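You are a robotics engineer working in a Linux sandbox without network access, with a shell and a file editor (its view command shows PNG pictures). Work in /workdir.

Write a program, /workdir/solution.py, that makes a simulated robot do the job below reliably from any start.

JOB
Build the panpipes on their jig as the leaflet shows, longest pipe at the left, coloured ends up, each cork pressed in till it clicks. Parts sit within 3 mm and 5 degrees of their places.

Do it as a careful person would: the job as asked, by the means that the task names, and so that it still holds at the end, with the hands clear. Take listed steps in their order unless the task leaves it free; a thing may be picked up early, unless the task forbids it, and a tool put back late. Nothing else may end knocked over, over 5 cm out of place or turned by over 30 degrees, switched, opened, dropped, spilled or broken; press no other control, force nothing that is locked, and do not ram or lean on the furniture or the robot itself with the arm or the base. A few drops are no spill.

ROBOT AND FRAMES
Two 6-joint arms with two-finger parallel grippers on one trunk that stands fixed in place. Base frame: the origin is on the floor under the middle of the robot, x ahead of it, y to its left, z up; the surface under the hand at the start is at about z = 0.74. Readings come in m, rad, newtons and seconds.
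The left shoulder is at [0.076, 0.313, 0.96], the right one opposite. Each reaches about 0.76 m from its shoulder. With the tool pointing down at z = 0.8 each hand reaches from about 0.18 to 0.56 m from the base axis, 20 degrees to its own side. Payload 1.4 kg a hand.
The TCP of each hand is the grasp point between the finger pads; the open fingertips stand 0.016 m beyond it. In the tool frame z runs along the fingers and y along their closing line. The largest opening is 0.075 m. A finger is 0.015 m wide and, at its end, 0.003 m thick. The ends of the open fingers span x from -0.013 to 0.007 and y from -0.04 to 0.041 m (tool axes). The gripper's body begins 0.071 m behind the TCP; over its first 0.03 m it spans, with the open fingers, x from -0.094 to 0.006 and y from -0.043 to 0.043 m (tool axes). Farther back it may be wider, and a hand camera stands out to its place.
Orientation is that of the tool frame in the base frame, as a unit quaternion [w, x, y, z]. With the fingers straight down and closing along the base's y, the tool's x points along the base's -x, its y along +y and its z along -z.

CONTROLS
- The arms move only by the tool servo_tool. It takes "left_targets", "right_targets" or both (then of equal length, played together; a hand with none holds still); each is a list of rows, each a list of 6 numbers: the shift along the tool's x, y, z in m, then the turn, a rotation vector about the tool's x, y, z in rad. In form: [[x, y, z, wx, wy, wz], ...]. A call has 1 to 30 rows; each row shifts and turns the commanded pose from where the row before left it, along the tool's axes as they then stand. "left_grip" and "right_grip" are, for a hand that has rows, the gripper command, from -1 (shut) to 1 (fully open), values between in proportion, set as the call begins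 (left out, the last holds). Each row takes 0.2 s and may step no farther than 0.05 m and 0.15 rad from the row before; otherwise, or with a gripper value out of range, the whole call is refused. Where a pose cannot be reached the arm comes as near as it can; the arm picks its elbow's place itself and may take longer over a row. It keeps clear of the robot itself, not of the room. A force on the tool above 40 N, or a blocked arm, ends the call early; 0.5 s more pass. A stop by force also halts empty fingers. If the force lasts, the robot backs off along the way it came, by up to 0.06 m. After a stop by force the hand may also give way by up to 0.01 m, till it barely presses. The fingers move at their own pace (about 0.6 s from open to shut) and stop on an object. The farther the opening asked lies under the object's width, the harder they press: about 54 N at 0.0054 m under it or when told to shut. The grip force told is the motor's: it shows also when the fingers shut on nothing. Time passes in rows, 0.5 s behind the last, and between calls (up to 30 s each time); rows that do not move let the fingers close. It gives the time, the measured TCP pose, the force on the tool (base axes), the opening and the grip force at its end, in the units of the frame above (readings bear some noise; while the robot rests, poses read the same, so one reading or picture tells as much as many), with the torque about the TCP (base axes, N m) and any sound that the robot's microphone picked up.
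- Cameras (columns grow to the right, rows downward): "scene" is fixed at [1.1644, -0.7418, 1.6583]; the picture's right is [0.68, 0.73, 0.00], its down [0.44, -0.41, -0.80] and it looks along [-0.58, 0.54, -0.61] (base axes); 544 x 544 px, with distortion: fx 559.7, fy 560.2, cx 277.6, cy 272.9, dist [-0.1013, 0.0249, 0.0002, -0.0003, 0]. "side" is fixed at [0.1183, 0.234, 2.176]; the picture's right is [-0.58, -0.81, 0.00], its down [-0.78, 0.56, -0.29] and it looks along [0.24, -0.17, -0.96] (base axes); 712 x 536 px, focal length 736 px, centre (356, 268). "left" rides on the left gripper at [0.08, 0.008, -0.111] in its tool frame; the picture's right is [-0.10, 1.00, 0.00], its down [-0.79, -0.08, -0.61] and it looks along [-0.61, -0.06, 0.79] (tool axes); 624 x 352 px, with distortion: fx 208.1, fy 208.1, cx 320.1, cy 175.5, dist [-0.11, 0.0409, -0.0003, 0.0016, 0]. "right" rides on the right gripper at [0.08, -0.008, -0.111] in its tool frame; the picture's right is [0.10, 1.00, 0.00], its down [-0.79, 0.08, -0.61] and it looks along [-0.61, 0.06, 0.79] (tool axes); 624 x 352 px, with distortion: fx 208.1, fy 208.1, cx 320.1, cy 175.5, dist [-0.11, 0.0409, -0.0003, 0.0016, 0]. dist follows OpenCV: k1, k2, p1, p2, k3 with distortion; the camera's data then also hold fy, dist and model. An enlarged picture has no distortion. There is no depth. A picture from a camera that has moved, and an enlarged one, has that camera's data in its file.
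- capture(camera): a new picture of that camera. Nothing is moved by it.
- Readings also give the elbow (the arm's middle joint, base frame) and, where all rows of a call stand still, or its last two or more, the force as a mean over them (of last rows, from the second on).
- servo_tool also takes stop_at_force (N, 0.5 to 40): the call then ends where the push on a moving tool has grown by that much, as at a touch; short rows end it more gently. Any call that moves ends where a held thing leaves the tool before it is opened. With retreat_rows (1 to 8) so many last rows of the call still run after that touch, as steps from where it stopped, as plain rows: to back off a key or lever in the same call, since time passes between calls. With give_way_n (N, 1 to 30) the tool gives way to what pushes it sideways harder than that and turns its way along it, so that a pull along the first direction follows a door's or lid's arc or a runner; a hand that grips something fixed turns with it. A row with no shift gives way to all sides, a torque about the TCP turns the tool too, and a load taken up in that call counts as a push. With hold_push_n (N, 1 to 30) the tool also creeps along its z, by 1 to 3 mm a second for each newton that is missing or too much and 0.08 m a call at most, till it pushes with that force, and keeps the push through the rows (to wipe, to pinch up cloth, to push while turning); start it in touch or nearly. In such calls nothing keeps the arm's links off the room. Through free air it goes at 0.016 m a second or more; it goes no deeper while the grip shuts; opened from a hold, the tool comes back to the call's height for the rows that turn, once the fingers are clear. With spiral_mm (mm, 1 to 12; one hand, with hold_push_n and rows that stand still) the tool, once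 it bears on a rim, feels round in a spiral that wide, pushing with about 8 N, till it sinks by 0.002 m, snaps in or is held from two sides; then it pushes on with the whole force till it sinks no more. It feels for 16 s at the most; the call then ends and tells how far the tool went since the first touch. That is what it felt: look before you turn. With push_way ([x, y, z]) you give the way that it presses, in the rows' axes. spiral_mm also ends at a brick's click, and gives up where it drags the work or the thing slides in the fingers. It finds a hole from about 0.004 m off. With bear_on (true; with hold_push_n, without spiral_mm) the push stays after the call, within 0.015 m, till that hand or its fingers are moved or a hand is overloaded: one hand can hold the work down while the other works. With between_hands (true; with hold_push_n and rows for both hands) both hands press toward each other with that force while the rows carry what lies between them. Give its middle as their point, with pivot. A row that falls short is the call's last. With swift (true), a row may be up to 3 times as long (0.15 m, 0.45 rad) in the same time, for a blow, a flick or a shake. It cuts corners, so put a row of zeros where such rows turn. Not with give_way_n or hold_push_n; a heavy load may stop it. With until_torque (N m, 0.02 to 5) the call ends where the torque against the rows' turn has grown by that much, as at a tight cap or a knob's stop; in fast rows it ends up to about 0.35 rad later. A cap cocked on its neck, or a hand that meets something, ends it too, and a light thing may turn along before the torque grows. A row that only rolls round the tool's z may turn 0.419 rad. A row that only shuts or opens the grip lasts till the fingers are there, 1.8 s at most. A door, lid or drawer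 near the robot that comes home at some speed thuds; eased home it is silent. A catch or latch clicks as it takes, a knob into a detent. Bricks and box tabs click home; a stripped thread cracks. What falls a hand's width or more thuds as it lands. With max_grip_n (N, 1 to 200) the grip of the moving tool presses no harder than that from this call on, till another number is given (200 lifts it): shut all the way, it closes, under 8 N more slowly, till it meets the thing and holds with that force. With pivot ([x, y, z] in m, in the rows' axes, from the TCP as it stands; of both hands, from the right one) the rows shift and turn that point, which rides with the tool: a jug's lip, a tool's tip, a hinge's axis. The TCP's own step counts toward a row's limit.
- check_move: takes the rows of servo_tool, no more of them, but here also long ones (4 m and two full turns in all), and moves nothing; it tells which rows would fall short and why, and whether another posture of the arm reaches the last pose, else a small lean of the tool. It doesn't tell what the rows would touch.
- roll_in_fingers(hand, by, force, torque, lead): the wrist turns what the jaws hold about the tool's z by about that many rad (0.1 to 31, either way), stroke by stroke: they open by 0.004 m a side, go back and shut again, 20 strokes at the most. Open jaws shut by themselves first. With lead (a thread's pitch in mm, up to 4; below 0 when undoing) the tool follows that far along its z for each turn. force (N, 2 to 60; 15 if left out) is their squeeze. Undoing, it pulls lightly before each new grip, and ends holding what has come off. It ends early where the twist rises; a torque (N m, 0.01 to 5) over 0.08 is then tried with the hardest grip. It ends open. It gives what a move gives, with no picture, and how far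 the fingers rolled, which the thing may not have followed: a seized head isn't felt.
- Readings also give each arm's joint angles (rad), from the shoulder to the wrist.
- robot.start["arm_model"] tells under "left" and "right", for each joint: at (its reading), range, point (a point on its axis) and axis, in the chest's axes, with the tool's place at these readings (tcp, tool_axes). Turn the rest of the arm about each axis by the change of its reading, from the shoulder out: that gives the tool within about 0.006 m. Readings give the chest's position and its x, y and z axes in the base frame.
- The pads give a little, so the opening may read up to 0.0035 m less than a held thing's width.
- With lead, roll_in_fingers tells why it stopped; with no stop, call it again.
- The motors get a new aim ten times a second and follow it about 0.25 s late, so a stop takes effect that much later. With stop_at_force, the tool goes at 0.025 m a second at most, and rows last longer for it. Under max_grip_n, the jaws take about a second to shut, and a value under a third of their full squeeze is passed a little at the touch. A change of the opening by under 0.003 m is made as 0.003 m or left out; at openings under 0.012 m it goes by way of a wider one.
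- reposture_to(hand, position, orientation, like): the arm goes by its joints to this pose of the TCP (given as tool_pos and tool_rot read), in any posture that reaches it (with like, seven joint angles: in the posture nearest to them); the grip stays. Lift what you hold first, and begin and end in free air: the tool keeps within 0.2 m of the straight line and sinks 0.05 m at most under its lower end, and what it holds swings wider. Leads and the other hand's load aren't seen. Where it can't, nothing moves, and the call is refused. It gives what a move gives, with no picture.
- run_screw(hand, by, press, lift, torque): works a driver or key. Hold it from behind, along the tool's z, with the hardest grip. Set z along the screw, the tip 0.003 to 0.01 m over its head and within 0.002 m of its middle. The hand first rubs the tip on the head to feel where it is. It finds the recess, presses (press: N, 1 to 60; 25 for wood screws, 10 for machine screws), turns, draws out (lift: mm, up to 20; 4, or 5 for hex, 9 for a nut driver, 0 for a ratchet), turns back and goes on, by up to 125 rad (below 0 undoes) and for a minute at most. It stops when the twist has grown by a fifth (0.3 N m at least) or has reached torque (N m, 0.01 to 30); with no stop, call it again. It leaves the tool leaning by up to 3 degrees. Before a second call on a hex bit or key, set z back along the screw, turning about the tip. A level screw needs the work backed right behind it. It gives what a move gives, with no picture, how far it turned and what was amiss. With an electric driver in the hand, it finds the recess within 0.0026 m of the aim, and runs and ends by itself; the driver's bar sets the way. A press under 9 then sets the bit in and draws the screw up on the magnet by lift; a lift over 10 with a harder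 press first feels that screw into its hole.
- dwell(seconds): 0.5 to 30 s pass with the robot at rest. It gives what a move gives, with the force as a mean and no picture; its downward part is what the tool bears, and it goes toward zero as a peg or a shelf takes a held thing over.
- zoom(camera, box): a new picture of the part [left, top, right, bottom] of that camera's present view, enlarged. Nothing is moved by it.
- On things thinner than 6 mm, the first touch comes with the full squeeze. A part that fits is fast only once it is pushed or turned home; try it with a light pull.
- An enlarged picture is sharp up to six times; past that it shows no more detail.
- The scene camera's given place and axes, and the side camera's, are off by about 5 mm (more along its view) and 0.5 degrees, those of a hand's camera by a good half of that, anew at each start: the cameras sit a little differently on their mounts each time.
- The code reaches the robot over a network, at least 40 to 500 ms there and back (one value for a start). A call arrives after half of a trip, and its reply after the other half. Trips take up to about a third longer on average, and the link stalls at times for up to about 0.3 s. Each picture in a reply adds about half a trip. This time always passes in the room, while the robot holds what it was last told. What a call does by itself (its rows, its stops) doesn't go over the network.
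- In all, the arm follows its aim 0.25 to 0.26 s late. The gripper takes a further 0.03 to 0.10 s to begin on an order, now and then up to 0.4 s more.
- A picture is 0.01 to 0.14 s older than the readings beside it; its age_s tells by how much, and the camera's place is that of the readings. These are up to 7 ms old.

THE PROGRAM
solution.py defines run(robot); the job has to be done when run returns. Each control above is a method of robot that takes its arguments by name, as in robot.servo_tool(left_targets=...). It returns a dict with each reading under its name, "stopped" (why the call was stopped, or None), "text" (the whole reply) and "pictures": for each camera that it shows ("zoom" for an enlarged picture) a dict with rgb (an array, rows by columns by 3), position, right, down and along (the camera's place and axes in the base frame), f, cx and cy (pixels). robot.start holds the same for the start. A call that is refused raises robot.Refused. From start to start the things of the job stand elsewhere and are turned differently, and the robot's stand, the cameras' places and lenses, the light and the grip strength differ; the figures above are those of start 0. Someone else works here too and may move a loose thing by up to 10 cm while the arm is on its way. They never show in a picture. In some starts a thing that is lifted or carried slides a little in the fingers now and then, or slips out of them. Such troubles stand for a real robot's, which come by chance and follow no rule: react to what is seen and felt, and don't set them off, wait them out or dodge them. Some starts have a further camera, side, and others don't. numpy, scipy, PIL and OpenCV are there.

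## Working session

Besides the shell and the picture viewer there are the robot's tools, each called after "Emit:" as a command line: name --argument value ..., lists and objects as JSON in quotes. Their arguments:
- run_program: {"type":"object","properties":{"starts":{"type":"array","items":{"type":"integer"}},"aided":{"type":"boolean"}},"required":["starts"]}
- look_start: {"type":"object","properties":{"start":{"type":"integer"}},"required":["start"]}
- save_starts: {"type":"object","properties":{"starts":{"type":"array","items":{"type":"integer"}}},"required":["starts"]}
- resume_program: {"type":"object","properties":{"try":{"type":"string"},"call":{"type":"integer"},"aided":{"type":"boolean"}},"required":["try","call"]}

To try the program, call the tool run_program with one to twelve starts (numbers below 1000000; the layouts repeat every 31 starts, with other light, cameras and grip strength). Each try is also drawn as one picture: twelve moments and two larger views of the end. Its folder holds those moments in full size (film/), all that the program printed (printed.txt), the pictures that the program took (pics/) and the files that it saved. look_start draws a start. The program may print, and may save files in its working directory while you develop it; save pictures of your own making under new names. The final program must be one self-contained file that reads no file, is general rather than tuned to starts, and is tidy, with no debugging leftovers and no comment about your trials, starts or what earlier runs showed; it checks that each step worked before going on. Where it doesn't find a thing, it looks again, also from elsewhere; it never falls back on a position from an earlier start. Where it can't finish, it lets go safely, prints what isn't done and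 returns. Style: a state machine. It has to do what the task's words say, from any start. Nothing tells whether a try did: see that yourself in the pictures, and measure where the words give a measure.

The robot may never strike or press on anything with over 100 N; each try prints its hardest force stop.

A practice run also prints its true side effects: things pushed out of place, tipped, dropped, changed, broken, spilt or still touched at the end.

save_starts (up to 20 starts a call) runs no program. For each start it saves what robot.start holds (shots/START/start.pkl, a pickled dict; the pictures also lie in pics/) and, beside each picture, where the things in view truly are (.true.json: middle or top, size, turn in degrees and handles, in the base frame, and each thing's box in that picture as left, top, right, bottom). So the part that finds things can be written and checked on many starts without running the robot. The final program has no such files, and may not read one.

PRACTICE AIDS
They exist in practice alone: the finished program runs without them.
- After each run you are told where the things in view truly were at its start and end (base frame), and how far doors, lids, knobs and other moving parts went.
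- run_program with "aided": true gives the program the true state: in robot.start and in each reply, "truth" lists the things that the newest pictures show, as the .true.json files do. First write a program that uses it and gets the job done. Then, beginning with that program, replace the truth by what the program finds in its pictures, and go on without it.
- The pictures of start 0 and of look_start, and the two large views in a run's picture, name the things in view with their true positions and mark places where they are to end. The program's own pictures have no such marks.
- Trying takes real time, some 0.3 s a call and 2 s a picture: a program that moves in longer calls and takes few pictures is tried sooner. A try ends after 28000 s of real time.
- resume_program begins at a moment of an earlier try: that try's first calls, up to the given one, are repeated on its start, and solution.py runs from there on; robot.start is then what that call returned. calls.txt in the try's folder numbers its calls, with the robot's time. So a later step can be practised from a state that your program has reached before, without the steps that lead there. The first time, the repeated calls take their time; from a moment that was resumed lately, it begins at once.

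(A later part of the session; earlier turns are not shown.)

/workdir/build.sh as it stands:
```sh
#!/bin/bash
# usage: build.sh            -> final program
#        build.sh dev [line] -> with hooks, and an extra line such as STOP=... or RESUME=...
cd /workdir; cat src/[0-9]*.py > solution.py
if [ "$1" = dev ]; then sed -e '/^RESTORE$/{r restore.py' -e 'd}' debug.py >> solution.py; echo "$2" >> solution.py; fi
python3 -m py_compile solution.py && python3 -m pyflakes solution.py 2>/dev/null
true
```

```bash
cd /workdir && cat src/80_job.py | tail -n +241; cat src/78_moves.py src/90_run.py
```

```text
        return shift(offset) @ self.move.berth.lift(passage, height) @ self.seat_pose() @ inv(self.move.part.local)

    def marks(self, passage):
        """A gate's marks in the part's own frame."""
        return apply(inv(self.seat), passage.marks)

    def zone(self, passage):
        """The points round a gate that have to be seen."""
        centres = apply(raised(self.move.berth.pose, passage.height), passage.marks)
        return (centres[:, None] + list(itertools.product((-0.012, 0.012), repeat=3))).reshape(-1, 3)

    def seat_costs(self, berth, least):
        """For each of the held part's turns: the cost of putting it into the berth like that."""
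        _, arm, part, _, grips, _ = self.move
        space = self.world.space(arm, grips.gaps(RELEASE_PLAY), alone=True)
        return space.cost(berth.pose @ grips.turns @ inv(part.local), berth.way, least=least)

    def carry(self):
        """Take the part to above its berth, and let the other hand's camera watch."""
        w = self.world
        _, arm, part, _, grips, berth = self.move
        costs = self.seat_costs(berth, -0.001)
        if not np.isfinite(costs.min()):
            return "set_aside"
        self.seat = grips.turns[costs.argmin()]
        self.park(w.other(arm))
        arm.travel(self.tool_goal(berth.gates[0], berth.entry + 0.016), w.space(arm))
        self.check_hold(look=berth.lying)
        if not berth.lying:
            watcher = w.other(arm)
            points = np.vstack([self.zone(passage) for passage in berth.gates])
            post = w.vantage(watcher, points, [part, berth.base, w.jig], 0.2, self.tool_goal(berth.gates[-1], 0))
            watcher.travel(post, w.space(watcher))
            self.watch(berth.gates[0], fingers=True)
            if not np.isfinite(self.seat_costs(berth, -0.001)[costs.argmin()]):
                raise Mishap(f"the {part.name} has slid in the fingers")
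        return "insert"

    def set_aside(self):
        """The part can't go in as it is held: find a spare berth for it, to take it anew."""
        berths = spare_berths(self.world, self.move.part, 150)
        costs = [self.seat_costs(berth, 0.0).min() + berth.lying * 2 for berth in berths]
        if not np.isfinite(min(costs)):
            raise Mishap(f"there is no place to put the {self.move.part.name} down")
        self.move = self.move._replace(berth=berths[np.argmin(costs)])
        return "carry"

    def watch(self, passage, fingers=False):
        """Measure the part against its berth with both cameras."""
        w = self.world
        _, arm, part, _, _, berth = self.move
        self.check_hold(look=False)
        w.belief.loosen(part, in_hand(part, 0.1, 0.1))
        margin, zone = 0.015 if part in w.corks else 0.03, self.zone(passage)
        views = [w.picture(arm, np.vstack([zone, part.corners()]), margin), w.picture(w.other(arm), zone, margin)]
        if fingers:
            w.measure_fingers(views[0], arm)
        for view in views:
            w.measure_all(view, w.landmarks(berth))
        if not w.follow(views, part, slips(part)):
            raise Mishap(f"the {part.name} is not seen over its place")

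    def standing(self, passage):
        """How far the worst of a gate's marks is beside its line, and how far the highest is above its place in the seat."""
        marks = self.marks(passage)
        offsets = apply(self.move.part.pose, marks) - apply(self.move.berth.lift(passage, 0) @ self.seat_pose(), marks)
        return np.linalg.norm(offsets[:, :2], axis=1).max(), offsets[:, 2].max()

    def pass_gate(self, passage, stop):
        """Line the part up above a gate and lower it through; where it rests on the rim, lift it and try anew."""
        arm, part = self.move.arm, self.move.part
        for offset in RETRY_OFFSETS:
            for above in (0.006, 0.0025):
                points = apply(part.local, self.marks(passage))
                arm.glide(self.tool_goal(passage, passage.height + above, offset), 0.9, 0.004, points, tries=3)
                self.watch(passage) if above > 0.003 else None
            for below in (0.001, 0.004, 0.0055):
                if self.standing(passage)[1] > passage.height - 0.0028:
                    arm.line(self.tool_goal(passage, max(passage.height - below, stop), offset), 0.002, points.mean(0))
            self.watch(passage)
            aside, height = self.standing(passage)
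            if aside < 0.004 and height < passage.height - 0.0018:
                return
        raise Mishap(f"the {part.name} does not go in")

    def insert(self):
        """Lower the part through its gates, down to its seat."""
        w = self.world
        _, arm, part, _, _, berth = self.move
        stop = 0.0015 if part in w.corks and berth.final else -0.0012
        if berth.lying:
            arm.glide(self.tool_goal(NO_GATE, 0.006), 1.5, 0.004)
            arm.line(self.tool_goal(NO_GATE, stop), 0.002)
            return "release"
        for passage in berth.gates:
            self.pass_gate(passage, stop)
        while self.standing(passage)[1] > stop + 0.002:
            height = max(self.standing(passage)[1] - 0.01, stop)
            arm.line(self.tool_goal(passage, height), 0.003, apply(part.local, self.marks(passage)).mean(0))
            if self.standing(passage)[1] > height + 0.0035:
                raise Mishap(f"the {part.name} sticks on its way down")
            if height == stop:
                break
        return "release"

    def release(self):
        """Let go, draw the hand out upward, and look whether the part sits where it should."""
        w = self.world
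        _, arm, part, _, grips, berth = self.move
        arm.set_fingers(grips.width + RELEASE_PLAY, max_grip_n=200)
        arm.load = None
        self.setbacks += not berth.final
        if berth.base:
            w.seat(part, berth)
        else:
            w.put_on_table(part, berth.seat @ self.seat, spread((2, 2, 0.15), (0.08, 0.08, 3)))
        self.draw_back(arm, 0.035)
        if w.heard["thud"]:
            w.forget(part)
            raise Mishap(f"the {part.name} has fallen")
        if not berth.base:
            self.look_again(part, w.picture(arm, part.corners(), 0.04))
            return "choose"
        views = [w.picture(eye, part.corners(), 0.02) for eye in (arm, w.other(arm))]
        if not self.verify(part, views) and not self.verify(part, [self.look_at(part.corners(), [part])]):
            w.forget(part)
            raise Mishap(f"the {part.name} is not seen in its place")
        if part.berth is None:
            raise Mishap(f"the {part.name} does not sit right")
        return "choose"

    def look_again(self, part, view):
        """See where a part that isn't built in lies now, or forget it."""
        w = self.world
        if not (w.follow([view], part, [UNSEATED] if part.berth else nudges(part)) and w.measure(view, part, SURE_FIT)):
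            w.forget(part)

    def verify(self, part, views):
        """Measure a part in its berth; if it is out of place there, it loses the berth. Tells whether it was seen."""
        w = self.world
        for view in views:
            w.measure_all(view, [thing for thing in w.landmarks(part.berth) if thing is not part])
        agreed = w.follow(views, part, [UNSEATED, 9 * UNSEATED], POOR_FIT)
        seen = agreed and part.pose[2, 3] > part.berth.pose[2, 3] - PLACE_TOLERANCE
        if seen and not sits_right(part):
            part.berth = None
        return seen

    # ------------------------------------------------------------ finishing

    def press(self):
        """Press a cork home with the shut fingertips, till it clicks; one that stays silent may have clicked on going in."""
        w = self.world
        cork = min((cork for cork in w.corks if not cork.clicked), key=lambda cork: (cork.presses, w.mouths.index(cork.berth)))
        cork.presses += 1
        if cork.presses > MOST_PRESSES:
            return "finish"
        cost, arm, hold, point = plan_press(w, cork)
        if not np.isfinite(cost):
            raise Mishap("no hand can press the cork")
        self.park(w.other(arm))
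        arm.travel(raised(cork.pose @ hold, 0.015), w.space(arm), opening=0, max_grip_n=200)
        view = w.picture(arm, np.vstack([cork.corners(), cork.parent.corners()]), 0.02)
        w.measure_fingers(view, arm)
        w.measure_all(view, w.landmarks(cork.berth))
        arm.glide(raised(cork.pose @ hold, 0.004), 1.0, 0.004, [point])
        clicked_before = cork.presses > 1 and w.heard["click"] > sum(each.clicked for each in w.corks)
        cork.clicked = arm.bear_down(cork.pose @ hold, point, PRESS_FORCES) or clicked_before
        arm.rise(0.011)
        if not cork.clicked:
            raise Mishap(f"the cork in {cork.parent.name} does not click")
        return "choose"

    def inspect(self):
        """Look over the finished panpipes from several sides, till each part has been seen in its place."""
        w = self.world
        self.unseen = list(w.parts)
        for arm in w.arms * 3:
            if self.unseen:
                view = self.look_at(np.vstack([part.corners() for part in self.unseen]), self.unseen, 0.22, arm)
                self.unseen = [part for part in self.unseen if not (w.measure(view, part) and sits_right(part))]
        return "finish"

    def recover(self):
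        """Draw back upward, and go on from what the fingers still hold."""
        w = self.world
        _, arm, part, _, grips, berth = self.move
        if arm and arm.load and not grips.fits(arm.gap):
            w.forget(part)
            arm.load = None
        if arm and not arm.load and arm.gap < grips.width + 3:
            arm.set_fingers(grips.width + PICK_PLAY, max_grip_n=200)
        for each in w.arms:
            each.shunned.append(each.goal)
            self.draw_back(each)
        for thing in (w.stand, w.block):
            if arm and thing.known and norm(thing.middle - arm.goal[:3, 3]) < 0.2:
                w.belief.loosen(thing, nudges(thing)[0])
        if arm and arm.load:
            return "set_aside" if berth.lying or self.setbacks % 4 == 3 or self.setbacks >= MOST_SETBACKS else "carry"
        if part and part.known and not part.placed:
            self.look_again(part, self.look_at(part.corners(), [part]))
        return "choose"

    def finish(self):
        """Set down what is still held, and take the hands away."""
        for arm in self.world.arms:
            with contextlib.suppress(Mishap, self.refused):
                if arm.load:
                    arm.set_down()
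                self.park(arm)
        return None


# ---------------------------------------------------------------- choosing moves

Move = collections.namedtuple("Move", "cost arm part hold grips berth")
NO_MOVE = Move(np.inf, *[None] * 5)
PICK_PLAY, RELEASE_PLAY = 9, 6
PICK_WAY = upward(0, 0.02, 0.045)
EASY, DETOUR_PRICE, MOST_GRIPS = 4.5, 2.0, 80
PUT_DOWN_AREA = (0.27, 0.55, -0.32, 0.36)


def cheapest(moves):
    return min([NO_MOVE] + moves, key=lambda move: move.cost)


def handling(world, arm, part, grips, poses, way, usable=True):
    """For each of the part's poses and each usable grip: the least cost of holding it there, and the hold that has it."""
    holds = grips.holds
    costs = np.full((len(poses),) + holds.shape[:2], np.inf)
    usable = np.broadcast_to(usable, len(holds))
    space = world.space(arm, grips.gaps((PICK_PLAY + RELEASE_PLAY) / 2), [part], alone=True)
    costs[:, usable] = space.cost(np.array(poses)[:, None, None] @ holds[usable], way)
    return costs.min(-1), holds[np.arange(len(holds)), costs.argmin(-1)]


def picks(world, part):
    """For each arm and kind of grip: the costs of taking the part where it is, and the holds."""
    for arm, grips in itertools.product(world.arms, part.grips):
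        costs, holds = handling(world, arm, part, grips, [part.pose], part.berth.way if part.berth else PICK_WAY)
        costs = costs[0] + grips.prices
        costs[np.argsort(costs)[MOST_GRIPS:]] = np.inf
        yield arm, grips, costs, holds[0]


def placings(world, part, berth):
    """For each arm: the costs of putting the part into the berth, by grip."""
    return {arm: handling(world, arm, part, part.grips[0], [berth.pose], berth.way)[0][0] for arm in world.arms}


def spare_berths(world, part, count):
    """Free pegs for a pipe, and places on the table with room round them."""
    berths = [peg for peg in world.stand_pegs + world.jig_pegs if part in world.pipes and world.is_free(peg)]
    places = RANDOM.uniform(PUT_DOWN_AREA[::2] + (-np.pi,), PUT_DOWN_AREA[1::2] + (np.pi,), (40 * count, 3))
    poses = np.array([flat_pose(x, y, TABLE, yaw) @ part.rests[0] for x, y, yaw in places])
    roomy = poses[gaps_to(part.shape, poses, world.bodies(part) + FIXED_BODIES) > 0.022]
    return berths + [Berth(None, T) for T in roomy[:count]]


def detour(world, part, takings, ends):
    """The best first move to a spare berth, from where the part can be put in at the costs ends."""
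    best, main = NO_MOVE, part.grips[0]
    takings = [taking for taking in takings if np.isfinite(taking[2]).any()]
    for _ in range(8 if takings else 0):
        berths = spare_berths(world, part, 24)
        poses, way = [berth.pose for berth in berths], max(berths, key=lambda berth: berth.entry).way
        onward = np.min([(handling(world, arm, part, main, poses, way, np.isfinite(end))[0] + end + main.prices).min(1)
                         for arm, end in ends.items()], 0)
        for arm, grips, costs, holds in takings:
            total = handling(world, arm, part, grips, poses, way, np.isfinite(costs))[0] + costs + np.minimum(onward, 30)[:, None]
            k, j = np.unravel_index(total.argmin(), total.shape)
            best = cheapest([best, Move(total[k, j] + DETOUR_PRICE, arm, part, holds[j], grips, berths[k])])
        if best.cost < EASY + DETOUR_PRICE:
            break
    return best


def plan_move(world, parts, berths):
    """The best move that brings one of these like parts into one of the berths, or on its way there."""
    ends = {berth: placings(world, parts[0], berth) for berth in berths}
    takings = {part: list(picks(world, part)) for part in parts}
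    direct = [Move((costs + ends[berth][arm]).min() + berth.price, arm, part, holds[(costs + ends[berth][arm]).argmin()], grips, berth)
              for berth in berths for part in parts for arm, grips, costs, holds in takings[part] if grips is part.grips[0]]
    best = cheapest(direct)
    easiest = {arm: np.min([ends[berth][arm] + berth.price for berth in berths], 0) for arm in world.arms}
    if best.cost > EASY and np.isfinite(list(easiest.values())).any():
        handiest = min(parts, key=lambda part: min(taking[2].min() for taking in takings[part]))
        best = cheapest([best, detour(world, handiest, takings[handiest], easiest)])
    return best


def plan_press(world, cork):
    """The arm, its pose on the cork and the point of its shut fingertips that press with the least leverage on the wrist."""
    stances = list(itertools.product(range(-180, 180, 10), range(-20, 21, 5), range(-5, 41, 5)))
    poses = np.array([pose(tool_rotation(heading * DEG, tilt * DEG, lean * DEG)) for heading, lean, tilt in stances])
    points = np.array([(np.interp(tilt, (-3, 3), (FINGER_BACK, FINGER_FRONT)), 0, TIP) for _, _, tilt in stances]) * MM
    top = apply(cork.pose, EZ * CORK_HEAD * MM)
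    poses[:, :3, 3] = top - apply(poses, points[:, None])[:, 0]
    options = []
    for arm in world.arms:
        levers = point_slopes(link_poses(arm.hand, joint_angles(arm.hand, poses)[0]), top)[:, 3:, 2]
        costs = world.space(arm, [0], [cork], alone=True).cost(poses, upward(0, 0.02)) + np.linalg.norm(levers, axis=1) / 0.02
        options.append((costs.min(), arm, inv(cork.pose) @ poses[costs.argmin()], points[costs.argmin()]))
    return min(options, key=lambda option: option[0])


def run(robot):
    job = Job(robot)
    while job.state:
        job.advance()
    undone = job.undone()
    print(f"Not finished ({job.trouble}): " + "; ".join(undone) if undone else "The panpipes are built.")
    if job.unseen:
        print("The last look could not confirm: " + ", ".join(part.name for part in job.unseen))
```

```bash
cd /workdir && ./build.sh dev && cat debug.py && tail -3 solution.py && grep -c drophook solution.py; rm -rf old/src_1000; cp -r src old/src_1000; cat retries.py
```

```text
# ================= development hooks (not part of the final program)
import time as _time, pickle as _pickle, os as _os, builtins as _b, traceback as _tb
np.set_printoptions(precision=2, suppress=True, linewidth=200)
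DBG = dict(n=0, view=None, items=[], notes=[], calls=0, t0=_time.time(), log=[], events=[])
_log = open('log.txt', 'w')
def print(*a):
    _log.write(' '.join(str(x) for x in a) + '\n'); _log.flush()
def _mem():
    import resource
def mm(v): return np.round(np.asarray(v) * 1000, 1)
def fmt(step): return '[' + ' '.join(f'{v:.1f}' for v in np.r_[step[:3] / MM, step[3:] / DEG]) + ']'
def desc(T): return f"h{yaw_of(np.cross(T[:3,1],EZ))/DEG:.0f}/t{np.arccos(np.clip(-T[2,2],-1,1))/DEG:.0f}"
def _flush():
    view = DBG['view']
    if view is None: return
    im = view.rgb[:, :, ::-1].copy()
    for pixels, good in DBG['items']:
        q = np.round(pixels).astype(int); im[q[:, 1], q[:, 0]] = (0, 255, 0) if good else (0, 0, 255)
    for k, t in enumerate([f"#{view.number}"] + DBG['notes']):
        cv2.putText(im, t, (3, 12 + 12 * k), 0, 0.38, (0, 0, 0), 3); cv2.putText(im, t, (3, 12 + 12 * k), 0, 0.38, (255, 255, 255), 1)
    cv2.imwrite(f"o{view.number:04d}.jpg", im, [1, 85])
_SEEN = {}
def _note(view, name, shape, fit, good, others, before=None):
    items, notes = _SEEN.setdefault(view.number, ([], []))
    for old in [n for n in _SEEN if n < view.number - 6]: del _SEEN[old]
    DBG.update(view=view, items=items, notes=notes)
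    if fit is None or fit.seen == 0: return
    DBG['items'].append((Outline(view, shape, fit.pose, others, limit=3000).pixels, good))
    step = fmt(to_step(inv(before) @ fit.pose)) if before is not None else ''
    step += ' sd' + fmt(np.sqrt(np.diag(fit.cov)))
    DBG['notes'].append(f"{name} {fit.share:.2f}/{fit.seen:.0f}")
    if (name != 'fingers' or not good) and not (name == 'cork' and fit.share < 0.3 and DBG['job'].state in ('count_corks', 'search')): print(f"   #{view.number} {name} {fit.share:.2f}/{fit.seen:.0f} {'' if good else 'BAD '}{step}")
    _flush()
def _hook():
    picture, fit_frame, find, servo, follow, advance, line, watch = Arm.picture, World.fit_frame, World.find, Arm.servo, World.follow, Job.advance, Arm.line, Job.watch
    def picture2(self, *a, **k):
        view = picture(self, *a, **k); DBG['calls'] += 1; view.number = DBG['calls']; return view
    def fit_frame2(self, view, frame, shape, others, *a, **k):
        frozen = copy.copy(view.update()); before = frame.pose
        fit = fit_frame(self, view, frame, shape, others, *a, **k)
        _note(frozen, getattr(frame, 'name', 'fingers'), shape, fit, bool(fit), others, before); return fit
    def follow2(self, views, thing, *a, **k):
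        before = thing.local; good = follow(self, views, thing, *a, **k); step = to_step(inv(before) @ thing.local)
        if not good or norm(step[:3]) > 0.001 or norm(step[3:]) > 1.5 * DEG: print('   follow', thing.name, good, fmt(step))
        return good
    catch_up = World.catch_up
    def catch_up2(self, views, thing, mover, trials):
        before = mover.pose; moved = catch_up(self, views, thing, mover, trials)
        if moved and mover is not thing: print('   ARM JUMP', fmt(to_step(inv(before) @ mover.pose)))
        return moved
    World.catch_up = catch_up2
    def find2(self, view, thing, *a, **k):
        frozen = copy.copy(view.update()); shape, others = self.looks_of(thing); t = _time.time()
        good = find(self, view, thing, *a, **k)
        fit = refine(shape, thing.pose, [view.update()], spread(0.1, 0.1), others, widths=(0.9,)) if good else None
        _note(copy.copy(view), 'find ' + thing.name, shape, fit, good, others)
        if good: print('      at', mm(thing.middle), f'yaw {yaw_of(thing.pose[:3, 2 if thing in self.corks + self.pipes else 0]) / DEG:.0f} {_time.time() - t:.1f}s')
        return good
    def servo2(self, aims, *a, **k):
        before = self.reply
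        try: servo(self, aims, *a, **k)
        finally:
            if self.reply is not before:
                DBG['calls'] += 1
                DBG['log'].append(dict(n=DBG['calls'], hand=self.hand, aim=self.aim, read=self.read, rows=len(aims), how=k, force=self.force, torque=np.array(self.reply[self.hand + '_ft_torque']), joints=self.reply[self.hand + '_joint angles'], gap=self.gap, clock=self.reply['clock'], true=self.pose, stopped=self.reply['stopped'], lead=self.lead.copy(), state=DBG['job'].state))
                odd = [l for l in self.reply['text'].splitlines() if not l.startswith(('clock', 'left_', 'right_', 'chest', 'stops so far', 'left joints allow', 'right joints allow'))]
                if odd: print('   call', DBG['calls'], 'TEXT', odd)
                job = DBG['job']
                if job.state == 'press' and self.force[2] > 2: print('     press', DBG['calls'], 'at', mm(self.pose[:3, 3]), 'force', self.force, 'lag', (joint_angles(self.hand, self.aim)[0] - self.chain.read_q) / DEG)
    def line2(self, T, stride=0.008, point=(0, 0, 0), **k):
        line(self, T, stride, point, **k); job = DBG['job']
        if job.state in ('insert', 'grasp', 'approach', 'press'):
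            h = f"h={(T @ job.move.part.local)[2, 3] / MM - job.seat_pose()[2, 3] / MM:.1f}" if job.state == 'insert' else ''
            print('    ', DBG['calls'], 'line', h, 'err', mm(apply(self.pose, point) - apply(T, point)), 'turn', rot_vector(self.pose[:3, :3] @ T[:3, :3].T) / DEG, 'F', self.force, 'gap', self.gap)
    def watch2(self, passage, **k):
        watch(self, passage, **k); m = self.marks(passage)
        print(f'  gate {passage.height / MM:.0f}: part vs seat', mm(apply(self.move.part.pose, m) - apply(self.seat_pose(), m)).ravel(), 'turn', rot_vector(self.move.part.pose[:3, :3] @ self.seat_pose()[:3, :3].T) / DEG)
    def advance2(self):
        DBG['job'] = self; state, trouble = self.state, self.trouble; self.trouble = None
        if state in ('choose', 'carry', 'insert', 'press', 'recover'): checkpoint(self)
        print(f"== {state} (call {DBG['calls']}, {_time.time() - DBG['t0']:.0f}s) mem {_mem()}")
        advance(self)
        mishap = self.trouble; self.trouble = mishap or trouble
        if mishap: print('!! MISHAP', self.trouble); DBG['events'].append(f"{DBG['calls']} {state}: {self.trouble[:90]}")
        if self.state == 'search': DBG['events'].append(f"{DBG['calls']} search {self.sought.name}")
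        if self.state == 'approach':
            m = self.move; print(f"## {m.part.name} at {mm(m.part.middle)} cost {m.cost:.1f} {m.arm.hand} w{m.grips.width:.0f} {desc(m.part.pose @ m.hold)} -> {m.berth.base.name if m.berth.base else 'table'} {mm(m.berth.pose[:3, 3])} {m.berth.price or ''}{'' if m.berth.final else 'DETOUR'}")
        if state == 'carry' and self.state == 'insert': print('   holding', desc(self.move.arm.pose), 'watcher at', mm(self.world.other(self.move.arm).camera.pose[:3, 3]))
        if state == 'release' and self.move.part.berth: print('   sits', mm(misplacement(self.move.part, self.move.part.berth)[0]))
        if globals().get('STOP') and STOP(self): checkpoint(self); self.state = None
    Arm.picture, World.fit_frame, World.find, Arm.servo, World.follow, Job.advance, Arm.line, Job.watch = picture2, fit_frame2, find2, servo2, follow2, advance2, line2, watch2
_hook()
def _named():
    named = {k: v for k, v in globals().items() if isinstance(v, Shape) or isinstance(v, type) and v.__module__ == Shape.__module__ or k in ('Move', 'Gate')}
    named.update({f'pipe{k}': v for k, v in enumerate(PIPES)})
    return named
def checkpoint(job):
    ids = {id(v): k for k, v in _named().items()}; robot = job.world.left.robot
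    class P(_pickle.Pickler):
        def persistent_id(self, o):
            if o is robot: return 'robot'
            if o is job.refused: return 'refused'
            if isinstance(o, View): return 'lens' + ('left' if o is job.world.left.lens else 'right')
            if isinstance(o, dict) and 'pictures' in o and o['pictures']: return ('reply', {k: v for k, v in o.items() if k != 'pictures'})
            if isinstance(o, Grips): return ('grips', o.width, len(o.prices))
            return ids.get(id(o))
    with open(f"ck{DBG['calls']:04d}.pkl", 'wb') as f: P(f).dump((job, DBG['calls']))
    if not _os.path.exists('lens.pkl'): _pickle.dump({'lens' + a.hand: {k: v for k, v in vars(a.lens).items() if k != 'rgb'} for a in job.world.arms}, open('lens.pkl', 'wb'))
RESTORE
_run = run
def run(robot):
    try:
        if globals().get('RESUME'):
            job = restore(RESUME, robot)
            while job.state: job.advance()
            print(job.trouble, job.undone())
        else: _run(robot)
    except Exception: print(_tb.format_exc()); _b.print(_tb.format_exc()[-600:])
    finally:
        _pickle.dump(DBG['log'], open('log.pkl', 'wb'))
        _b.print(f"calls {DBG['calls']} real {_time.time() - DBG['t0']:.0f}s cpu {_time.process_time():.0f}s mem {_mem()} open {len(DBG['job'].open_steps())} clicked {sum(c.clicked for c in DBG['job'].world.corks)} unseen {[p.name for p in DBG['job'].unseen]}", *DBG['events'][:14], sep='\n')
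        _pickle.dump(DBG['log'], open('log.pkl', 'wb'))
        _b.print(f"calls {DBG['calls']} real {_time.time() - DBG['t0']:.0f}s cpu {_time.process_time():.0f}s mem {_mem()} open {len(DBG['job'].open_steps())} clicked {sum(c.clicked for c in DBG['job'].world.corks)} unseen {[p.name for p in DBG['job'].unseen]}", *DBG['events'][:14], sep='\n')

0
import sys,re,glob
for d in sorted(sum([glob.glob(f'runs/{a}*') for a in sys.argv[1:]],[])):
    cur=None; out=[]
    for l in open(d+'/log.txt'):
        if l.startswith('##'): cur=dict(name=l[3:].split(' at ')[0], to=l.split('-> ')[1].split(' [')[0], gates=0, hold='', call=None); out.append(cur)
        elif cur is None: continue
        elif l.startswith('== insert') and cur['call'] is None: cur['call']=re.search(r'call (\d+)',l)[1]
        elif l.startswith('  gate'): cur['gates']+=1
        elif l.startswith('   holding'): cur['hold']+=l.split()[1]+' '
    print(d[5:], '; '.join(f"{c['name']}>{c['to']} @{c['call']} x{(c['gates']-1)/2-(7 if 'strap' in c['name'] else 0):.0f} {c['hold']}" for c in out if c['gates']>(17 if 'strap' in c['name'] else 3)))
```

Emit:
run_program --starts '[47,50,52,55,56,57,58,59]'

```text
start 47: the program ran to its end; ended at 1756 s after 884 calls; force stops 0; side effects: none; picture: runs/037_start47/film.png
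truly, at the start (base frame, m): plain band middle [0.333, 0.018, 0.748], turned 47.0 degrees; strap band middle [0.6, 0.022, 0.748], turned -72.0 degrees; cane pipe middle [0.44, 0.27, 0.838], turned -87.0 degrees; cane pipe middle [0.443, 0.218, 0.829], turned -87.0 degrees; cane pipe middle [0.438, 0.322, 0.821], turned -87.0 degrees; cane pipe middle [0.386, 0.319, 0.81], turned -87.0 degrees; cane pipe middle [0.391, 0.215, 0.804], turned -87.0 degrees; cane pipe middle [0.337, 0.265, 0.797], turned -87.0 degrees; cane pipe middle [0.339, 0.213, 0.792], turned -87.0 degrees; cane pipe middle [0.334, 0.316, 0.788], turned -87.0 degrees; tuning cork middle [0.481, -0.185, 0.76], turned -78.0 degrees; tuning cork middle [0.359, -0.206, 0.749], turned 113.0 degrees; tuning cork middle [0.395, -0.263, 0.749], turned 94.0 degrees; tuning cork middle [0.527, -0.175, 0.76], turned -78.0 degrees; tuning cork middle [0.491, -0.325, 0.749], turned 1.0 degrees; tuning cork middle [0.573, -0.165, 0.76], turned -78.0 degrees
truly, at the end (base frame, m): plain band middle [0.46, 0.03, 0.778], turned -90.0 degrees; strap band middle [0.46, 0.03, 0.81], turned -90.0 degrees; cane pipe middle [0.46, 0.103, 0.846], turned -170.0 degrees; cane pipe middle [0.46, 0.082, 0.837], turned -170.0 degrees; cane pipe middle [0.46, 0.062, 0.829], turned -176.0 degrees; cane pipe middle [0.46, 0.04, 0.819], turned -90.0 degrees; cane pipe middle [0.46, 0.019, 0.813], turned 159.0 degrees; cane pipe middle [0.46, -0.002, 0.805], turned -50.0 degrees; cane pipe middle [0.46, -0.023, 0.801], turned -46.0 degrees; cane pipe middle [0.46, -0.044, 0.796], turned -80.0 degrees; tuning cork middle [0.46, 0.02, 0.867], turned -9.0 degrees; tuning cork middle [0.46, 0.082, 0.916], turned -80.0 degrees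; tuning cork middle [0.46, 0.103, 0.934], turned -171.0 degrees; tuning cork middle [0.46, -0.002, 0.852], turned 9.0 degrees; tuning cork middle [0.46, 0.04, 0.879], turned -71.0 degrees; tuning cork middle [0.46, -0.023, 0.843], turned 1.0 degrees
calls 884 real 2238s cpu 130s mem 202/264 open 0 clicked 8 unseen []

start 50: the program ran to its end; ended at 1568 s after 868 calls; force stops 0; side effects: none; picture: runs/037_start50/film.png
truly, at the start (base frame, m): plain band middle [0.569, 0.024, 0.748], turned -95.0 degrees; strap band middle [0.651, -0.016, 0.748], turned -108.0 degrees; cane pipe middle [0.472, 0.356, 0.838], turned -89.0 degrees; cane pipe middle [0.474, 0.304, 0.829], turned -89.0 degrees; cane pipe middle [0.471, 0.408, 0.821], turned -89.0 degrees; cane pipe middle [0.419, 0.407, 0.81], turned -89.0 degrees; cane pipe middle [0.422, 0.303, 0.804], turned -89.0 degrees; cane pipe middle [0.368, 0.354, 0.797], turned -89.0 degrees; cane pipe middle [0.37, 0.302, 0.792], turned -89.0 degrees; cane pipe middle [0.367, 0.406, 0.788], turned -89.0 degrees; tuning cork middle [0.388, -0.026, 0.749], turned 10.0 degrees; tuning cork middle [0.457, -0.218, 0.76], turned -73.0 degrees; tuning cork middle [0.382, -0.199, 0.749], turned -25.0 degrees; tuning cork middle [0.51, -0.062, 0.749], turned -156.0 degrees; tuning cork middle [0.515, -0.249, 0.76], turned -73.0 degrees; tuning cork middle [0.533, -0.146, 0.76], turned -73.0 degrees
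truly, at the end (base frame, m): plain band middle [0.46, 0.08, 0.778], turned -90.0 degrees; strap band middle [0.46, 0.079, 0.81], turned -91.0 degrees; cane pipe middle [0.46, 0.153, 0.846], turned -112.0 degrees; cane pipe middle [0.46, 0.133, 0.837], turned -170.0 degrees; cane pipe middle [0.46, 0.111, 0.829], turned -170.0 degrees; cane pipe middle [0.46, 0.09, 0.819], turned -121.0 degrees; cane pipe middle [0.46, 0.069, 0.812], turned 160.0 degrees; cane pipe middle [0.46, 0.048, 0.805], turned 160.0 degrees; cane pipe middle [0.46, 0.027, 0.801], turned 160.0 degrees; cane pipe middle [0.46, 0.006, 0.796], turned 160.0 degrees; tuning cork middle [0.46, 0.111, 0.9], turned -70.0 degrees; tuning cork middle [0.46, 0.069, 0.867], turned -89.0 degrees; tuning cork middle [0.46, 0.153, 0.934], turned 89.0 degrees; tuning cork middle [0.46, 0.006, 0.835], turned -77.0 degrees; tuning cork middle [0.46, 0.133, 0.916], turned -61.0 degrees; tuning cork middle [0.46, 0.027, 0.843], turned 1.0 degrees
calls 868 real 2068s cpu 143s mem 229/367 open 0 clicked 8 unseen []
65 approach: the pipe stand is not where it was
65 search pipe stand
719 approach: the cork is not where it was
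719 search cork

start 52: the program ran to its end; ended at 1325 s after 837 calls; force stops 0; side effects: none; picture: runs/037_start52/film.png
truly, at the start (base frame, m): plain band middle [0.602, 0.051, 0.748], turned -180.0 degrees; strap band middle [0.4, 0.137, 0.748], turned -94.0 degrees; cane pipe middle [0.571, 0.323, 0.838], turned -95.0 degrees; cane pipe middle [0.567, 0.272, 0.829], turned -95.0 degrees; cane pipe middle [0.576, 0.375, 0.821], turned -95.0 degrees; cane pipe middle [0.524, 0.38, 0.81], turned -95.0 degrees; cane pipe middle [0.515, 0.276, 0.804], turned -95.0 degrees; cane pipe middle [0.468, 0.333, 0.797], turned -95.0 degrees; cane pipe middle [0.463, 0.281, 0.792], turned -95.0 degrees; cane pipe middle [0.473, 0.385, 0.788], turned -95.0 degrees; tuning cork middle [0.393, -0.138, 0.749], turned 33.0 degrees; tuning cork middle [0.401, -0.184, 0.749], turned 79.0 degrees; tuning cork middle [0.383, -0.239, 0.749], turned 141.0 degrees; tuning cork middle [0.471, -0.085, 0.749], turned -117.0 degrees; tuning cork middle [0.467, -0.28, 0.749], turned 102.0 degrees; tuning cork middle [0.567, -0.109, 0.749], turned 77.0 degrees
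truly, at the end (base frame, m): plain band middle [0.46, 0.08, 0.778], turned 90.0 degrees; strap band middle [0.46, 0.08, 0.81], turned -90.0 degrees; cane pipe middle [0.46, 0.154, 0.846], turned -111.0 degrees; cane pipe middle [0.46, 0.133, 0.837], turned -170.0 degrees; cane pipe middle [0.46, 0.112, 0.829], turned 169.0 degrees; cane pipe middle [0.46, 0.091, 0.819], turned -90.0 degrees; cane pipe middle [0.46, 0.069, 0.812], turned 180.0 degrees; cane pipe middle [0.46, 0.049, 0.805], turned 160.0 degrees; cane pipe middle [0.46, 0.028, 0.801], turned -71.0 degrees; cane pipe middle [0.46, 0.006, 0.796], turned -161.0 degrees; tuning cork middle [0.46, 0.091, 0.879], turned -71.0 degrees; tuning cork middle [0.46, 0.112, 0.9], turned -88.0 degrees; tuning cork middle [0.46, 0.133, 0.916], turned -81.0 degrees; tuning cork middle [0.46, 0.028, 0.843], turned -132.0 degrees; tuning cork middle [0.46, 0.154, 0.934], turned -121.0 degrees; tuning cork middle [0.46, 0.006, 0.835], turned -104.0 degrees
calls 837 real 1739s cpu 139s mem 218/555 open 0 clicked 8 unseen []

start 55: the program ran to its end; ended at 1383 s after 776 calls; force stops 0; side effects: none; picture: runs/037_start55/film.png
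truly, at the start (base frame, m): plain band middle [0.545, 0.064, 0.748], turned -90.0 degrees; strap band middle [0.617, 0.047, 0.748], turned 81.0 degrees; cane pipe middle [0.548, 0.327, 0.838], turned -82.0 degrees; cane pipe middle [0.555, 0.276, 0.829], turned -82.0 degrees; cane pipe middle [0.54, 0.379, 0.821], turned -82.0 degrees; cane pipe middle [0.489, 0.371, 0.81], turned -82.0 degrees; cane pipe middle [0.503, 0.268, 0.804], turned -82.0 degrees; cane pipe middle [0.445, 0.313, 0.797], turned -82.0 degrees; cane pipe middle [0.452, 0.261, 0.792], turned -82.0 degrees; cane pipe middle [0.437, 0.364, 0.788], turned -82.0 degrees; tuning cork middle [0.378, -0.121, 0.749], turned 45.0 degrees; tuning cork middle [0.384, -0.168, 0.749], turned -49.0 degrees; tuning cork middle [0.432, -0.281, 0.749], turned -116.0 degrees; tuning cork middle [0.484, -0.136, 0.76], turned -88.0 degrees; tuning cork middle [0.47, -0.304, 0.749], turned -122.0 degrees; tuning cork middle [0.52, -0.106, 0.749], turned 91.0 degrees
truly, at the end (base frame, m): plain band middle [0.46, 0.08, 0.778], turned -90.0 degrees; strap band middle [0.46, 0.079, 0.81], turned 90.0 degrees; cane pipe middle [0.46, 0.153, 0.846], turned -170.0 degrees; cane pipe middle [0.46, 0.132, 0.837], turned 180.0 degrees; cane pipe middle [0.46, 0.112, 0.829], turned -180.0 degrees; cane pipe middle [0.46, 0.091, 0.819], turned -89.0 degrees; cane pipe middle [0.46, 0.069, 0.812], turned 79.0 degrees; cane pipe middle [0.46, 0.048, 0.805], turned 160.0 degrees; cane pipe middle [0.46, 0.028, 0.801], turned 149.0 degrees; cane pipe middle [0.46, 0.006, 0.796], turned 160.0 degrees; tuning cork middle [0.46, 0.094, 0.88], turned -73.0 degrees; tuning cork middle [0.46, 0.153, 0.935], turned 89.0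 degrees; tuning cork middle [0.349, -0.306, 0.749], turned -53.0 degrees; tuning cork middle [0.461, 0.112, 0.901], turned -99.0 degrees; tuning cork middle [0.46, 0.069, 0.868], turned -106.0 degrees; tuning cork middle [0.52, -0.106, 0.749], turned 91.0 degrees
calls 776 real 1899s cpu 132s mem 215/290 open 4 clicked 0 unseen []
631 release: the cork is not seen in its place
651 insert: the right arm does not get where it is sent
660 insert: the right arm does not get where it is sent
690 insert: the right arm does not get where it is sent
699 insert: the right arm does not get where it is sent
708 insert: the right arm does not get where it is sent
723 approach: the cork is not where it was
762 insert: the right arm does not get where it is sent

start 56: the program ran to its end; ended at 1581 s after 889 calls; force stops 0; side effects: none; picture: runs/037_start56/film.png
truly, at the start (base frame, m): plain band middle [0.545, -0.038, 0.748], turned -88.0 degrees; strap band middle [0.645, -0.031, 0.748], turned 101.0 degrees; cane pipe middle [0.554, 0.26, 0.838], turned -80.0 degrees; cane pipe middle [0.563, 0.209, 0.829], turned -80.0 degrees; cane pipe middle [0.545, 0.311, 0.821], turned -80.0 degrees; cane pipe middle [0.494, 0.302, 0.81], turned -80.0 degrees; cane pipe middle [0.512, 0.2, 0.804], turned -80.0 degrees; cane pipe middle [0.452, 0.242, 0.797], turned -80.0 degrees; cane pipe middle [0.461, 0.191, 0.792], turned -80.0 degrees; cane pipe middle [0.443, 0.293, 0.788], turned -80.0 degrees; tuning cork middle [0.406, -0.19, 0.749], turned 91.0 degrees; tuning cork middle [0.386, -0.282, 0.749], turned -89.0 degrees; tuning cork middle [0.422, -0.333, 0.749], turned -79.0 degrees; tuning cork middle [0.482, -0.161, 0.749], turned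 87.0 degrees; tuning cork middle [0.49, -0.307, 0.76], turned -90.0 degrees; tuning cork middle [0.584, -0.244, 0.749], turned -89.0 degrees
truly, at the end (base frame, m): plain band middle [0.46, -0.021, 0.778], turned -90.0 degrees; strap band middle [0.46, -0.021, 0.81], turned 90.0 degrees; cane pipe middle [0.46, 0.053, 0.846], turned -140.0 degrees; cane pipe middle [0.46, 0.032, 0.837], turned 169.0 degrees; cane pipe middle [0.46, 0.012, 0.829], turned -161.0 degrees; cane pipe middle [0.46, -0.009, 0.819], turned -90.0 degrees; cane pipe middle [0.46, -0.031, 0.813], turned -38.0 degrees; cane pipe middle [0.46, -0.052, 0.805], turned -37.0 degrees; cane pipe middle [0.46, -0.073, 0.801], turned -21.0 degrees; cane pipe middle [0.46, -0.094, 0.796], turned -48.0 degrees; tuning cork middle [0.46, -0.009, 0.879], turned -80.0 degrees; tuning cork middle [0.461, 0.012, 0.9], turned -110.0 degrees; tuning cork middle [0.46, -0.094, 0.835], turned -91.0 degrees; tuning cork middle [0.46, -0.073, 0.843], turned -82.0 degrees; tuning cork middle [0.46, 0.053, 0.934], turned -120.0 degrees; tuning cork middle [0.46, -0.031, 0.867], turned -112.0 degrees
calls 889 real 2075s cpu 152s mem 229/361 open 0 clicked 8 unseen []
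596 approach: the fingers have no room at the cork
727 search cork
760 search cork

start 57: the program ran to its end; ended at 1394 s after 812 calls; force stops 0; side effects: none; picture: runs/037_start57/film.png
truly, at the start (base frame, m): plain band middle [0.36, 0.169, 0.748], turned -100.0 degrees; strap band middle [0.55, 0.141, 0.748], turned 92.0 degrees; cane pipe middle [0.408, 0.415, 0.838], turned -83.0 degrees; cane pipe middle [0.415, 0.363, 0.829], turned -83.0 degrees; cane pipe middle [0.402, 0.467, 0.821], turned -83.0 degrees; cane pipe middle [0.35, 0.46, 0.81], turned -83.0 degrees; cane pipe middle [0.363, 0.357, 0.804], turned -83.0 degrees; cane pipe middle [0.305, 0.402, 0.797], turned -83.0 degrees; cane pipe middle [0.311, 0.351, 0.792], turned -83.0 degrees; cane pipe middle [0.299, 0.454, 0.788], turned -83.0 degrees; tuning cork middle [0.378, -0.009, 0.749], turned -103.0 degrees; tuning cork middle [0.387, -0.102, 0.749], turned 42.0 degrees; tuning cork middle [0.443, -0.157, 0.76], turned -90.0 degrees; tuning cork middle [0.49, -0.063, 0.76], turned -90.0 degrees; tuning cork middle [0.506, -0.19, 0.749], turned -58.0 degrees; tuning cork middle [0.589, -0.012, 0.749], turned 98.0 degrees
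truly, at the end (base frame, m): plain band middle [0.46, 0.13, 0.778], turned 90.0 degrees; strap band middle [0.46, 0.128, 0.81], turned 90.0 degrees; cane pipe middle [0.46, 0.203, 0.846], turned -160.0 degrees; cane pipe middle [0.46, 0.182, 0.837], turned 121.0 degrees; cane pipe middle [0.46, 0.161, 0.829], turned -150.0 degrees; cane pipe middle [0.46, 0.14, 0.819], turned -76.0 degrees; cane pipe middle [0.46, 0.12, 0.812], turned 180.0 degrees; cane pipe middle [0.46, 0.098, 0.805], turned 150.0 degrees; cane pipe middle [0.46, 0.077, 0.801], turned 150.0 degrees; cane pipe middle [0.46, 0.056, 0.796], turned 160.0 degrees; tuning cork middle [0.46, 0.203, 0.934], turned 100.0 degrees; tuning cork middle [0.46, 0.12, 0.867], turned -71.0 degrees; tuning cork middle [0.46, 0.182, 0.916], turned -130.0 degrees; tuning cork middle [0.46, 0.161, 0.9], turned -30.0 degrees; tuning cork middle [0.46, 0.098, 0.852], turned -94.0 degrees; tuning cork middle [0.46, 0.077, 0.843], turned -81.0 degrees
calls 812 real 1862s cpu 128s mem 229/454 open 0 clicked 8 unseen []

start 58: the program ran to its end; ended at 1398 s after 866 calls; force stops 0; side effects: none; picture: runs/037_start58/film.png
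truly, at the start (base frame, m): plain band middle [0.319, 0.11, 0.748], turned 60.0 degrees; strap band middle [0.611, 0.102, 0.748], turned -103.0 degrees; cane pipe middle [0.543, 0.331, 0.838], turned -91.0 degrees; cane pipe middle [0.543, 0.279, 0.829], turned -91.0 degrees; cane pipe middle [0.544, 0.383, 0.821], turned -91.0 degrees; cane pipe middle [0.492, 0.383, 0.81], turned -91.0 degrees; cane pipe middle [0.491, 0.279, 0.804], turned -91.0 degrees; cane pipe middle [0.439, 0.332, 0.797], turned -91.0 degrees; cane pipe middle [0.439, 0.28, 0.792], turned -91.0 degrees; cane pipe middle [0.44, 0.384, 0.788], turned -91.0 degrees; tuning cork middle [0.446, -0.082, 0.749], turned -17.0 degrees; tuning cork middle [0.385, -0.176, 0.749], turned 28.0 degrees; tuning cork middle [0.443, -0.246, 0.749], turned 4.0 degrees; tuning cork middle [0.51, -0.075, 0.749], turned 61.0 degrees; tuning cork middle [0.482, -0.269, 0.749], turned -115.0 degrees; tuning cork middle [0.559, -0.075, 0.749], turned -175.0 degrees
truly, at the end (base frame, m): plain band middle [0.46, 0.08, 0.778], turned -90.0 degrees; strap band middle [0.461, 0.08, 0.81], turned -90.0 degrees; cane pipe middle [0.46, 0.153, 0.846], turned -160.0 degrees; cane pipe middle [0.46, 0.133, 0.837], turned -170.0 degrees; cane pipe middle [0.46, 0.111, 0.829], turned 169.0 degrees; cane pipe middle [0.46, 0.091, 0.819], turned -121.0 degrees; cane pipe middle [0.46, 0.069, 0.812], turned 180.0 degrees; cane pipe middle [0.46, 0.049, 0.805], turned 150.0 degrees; cane pipe middle [0.46, 0.027, 0.801], turned -60.0 degrees; cane pipe middle [0.46, 0.007, 0.796], turned 150.0 degrees; tuning cork middle [0.46, 0.007, 0.835], turned -56.0 degrees; tuning cork middle [0.46, 0.111, 0.9], turned -70.0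 degrees; tuning cork middle [0.46, 0.133, 0.916], turned -70.0 degrees; tuning cork middle [0.46, 0.027, 0.843], turned -85.0 degrees; tuning cork middle [0.46, 0.091, 0.879], turned -103.0 degrees; tuning cork middle [0.46, 0.049, 0.852], turned -141.0 degrees
calls 866 real 1907s cpu 150s mem 218/380 open 0 clicked 8 unseen []
619 approach: the fingers have no room at the cork

start 59: the program ran to its end; ended at 1520 s after 917 calls; force stops 0; side effects: none; picture: runs/037_start59/film.png
truly, at the start (base frame, m): plain band middle [0.37, 0.01, 0.748], turned -104.0 degrees; strap band middle [0.678, 0.152, 0.748], turned -117.0 degrees; cane pipe middle [0.502, 0.33, 0.838], turned -56.0 degrees; cane pipe middle [0.531, 0.287, 0.829], turned -56.0 degrees; cane pipe middle [0.474, 0.374, 0.821], turned -56.0 degrees; cane pipe middle [0.43, 0.345, 0.81], turned -56.0 degrees; cane pipe middle [0.488, 0.258, 0.804], turned -56.0 degrees; cane pipe middle [0.416, 0.273, 0.797], turned -56.0 degrees; cane pipe middle [0.445, 0.229, 0.792], turned -56.0 degrees; cane pipe middle [0.387, 0.316, 0.788], turned -56.0 degrees; tuning cork middle [0.463, -0.084, 0.749], turned -102.0 degrees; tuning cork middle [0.493, -0.21, 0.76], turned -90.0 degrees; tuning cork middle [0.459, -0.26, 0.749], turned -178.0 degrees; tuning cork middle [0.577, -0.131, 0.749], turned 50.0 degrees; tuning cork middle [0.54, -0.257, 0.76], turned -90.0 degrees; tuning cork middle [0.636, -0.111, 0.749], turned 25.0 degrees
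truly, at the end (base frame, m): plain band middle [0.51, 0.03, 0.778], turned -90.0 degrees; strap band middle [0.51, 0.029, 0.81], turned -90.0 degrees; cane pipe middle [0.51, 0.103, 0.846], turned -80.0 degrees; cane pipe middle [0.51, 0.082, 0.837], turned -160.0 degrees; cane pipe middle [0.51, 0.061, 0.829], turned -150.0 degrees; cane pipe middle [0.51, 0.04, 0.819], turned -70.0 degrees; cane pipe middle [0.51, 0.02, 0.812], turned -21.0 degrees; cane pipe middle [0.51, -0.002, 0.805], turned -31.0 degrees; cane pipe middle [0.51, -0.023, 0.801], turned -32.0 degrees; cane pipe middle [0.51, -0.044, 0.796], turned -44.0 degrees; tuning cork middle [0.51, -0.002, 0.852], turned -80.0 degrees; tuning cork middle [0.51, 0.103, 0.934], turned -41.0 degrees; tuning cork middle [0.51, 0.02, 0.867], turned -101.0 degrees; tuning cork middle [0.51, -0.023, 0.843], turned -94.0 degrees; tuning cork middle [0.51, 0.082, 0.916], turned -50.0 degrees; tuning cork middle [0.51, 0.061, 0.9], turned -79.0 degrees
calls 917 real 1998s cpu 150s mem 243/352 open 0 clicked 8 unseen []
657 approach: the fingers have no room at the cork
784 search cork
```

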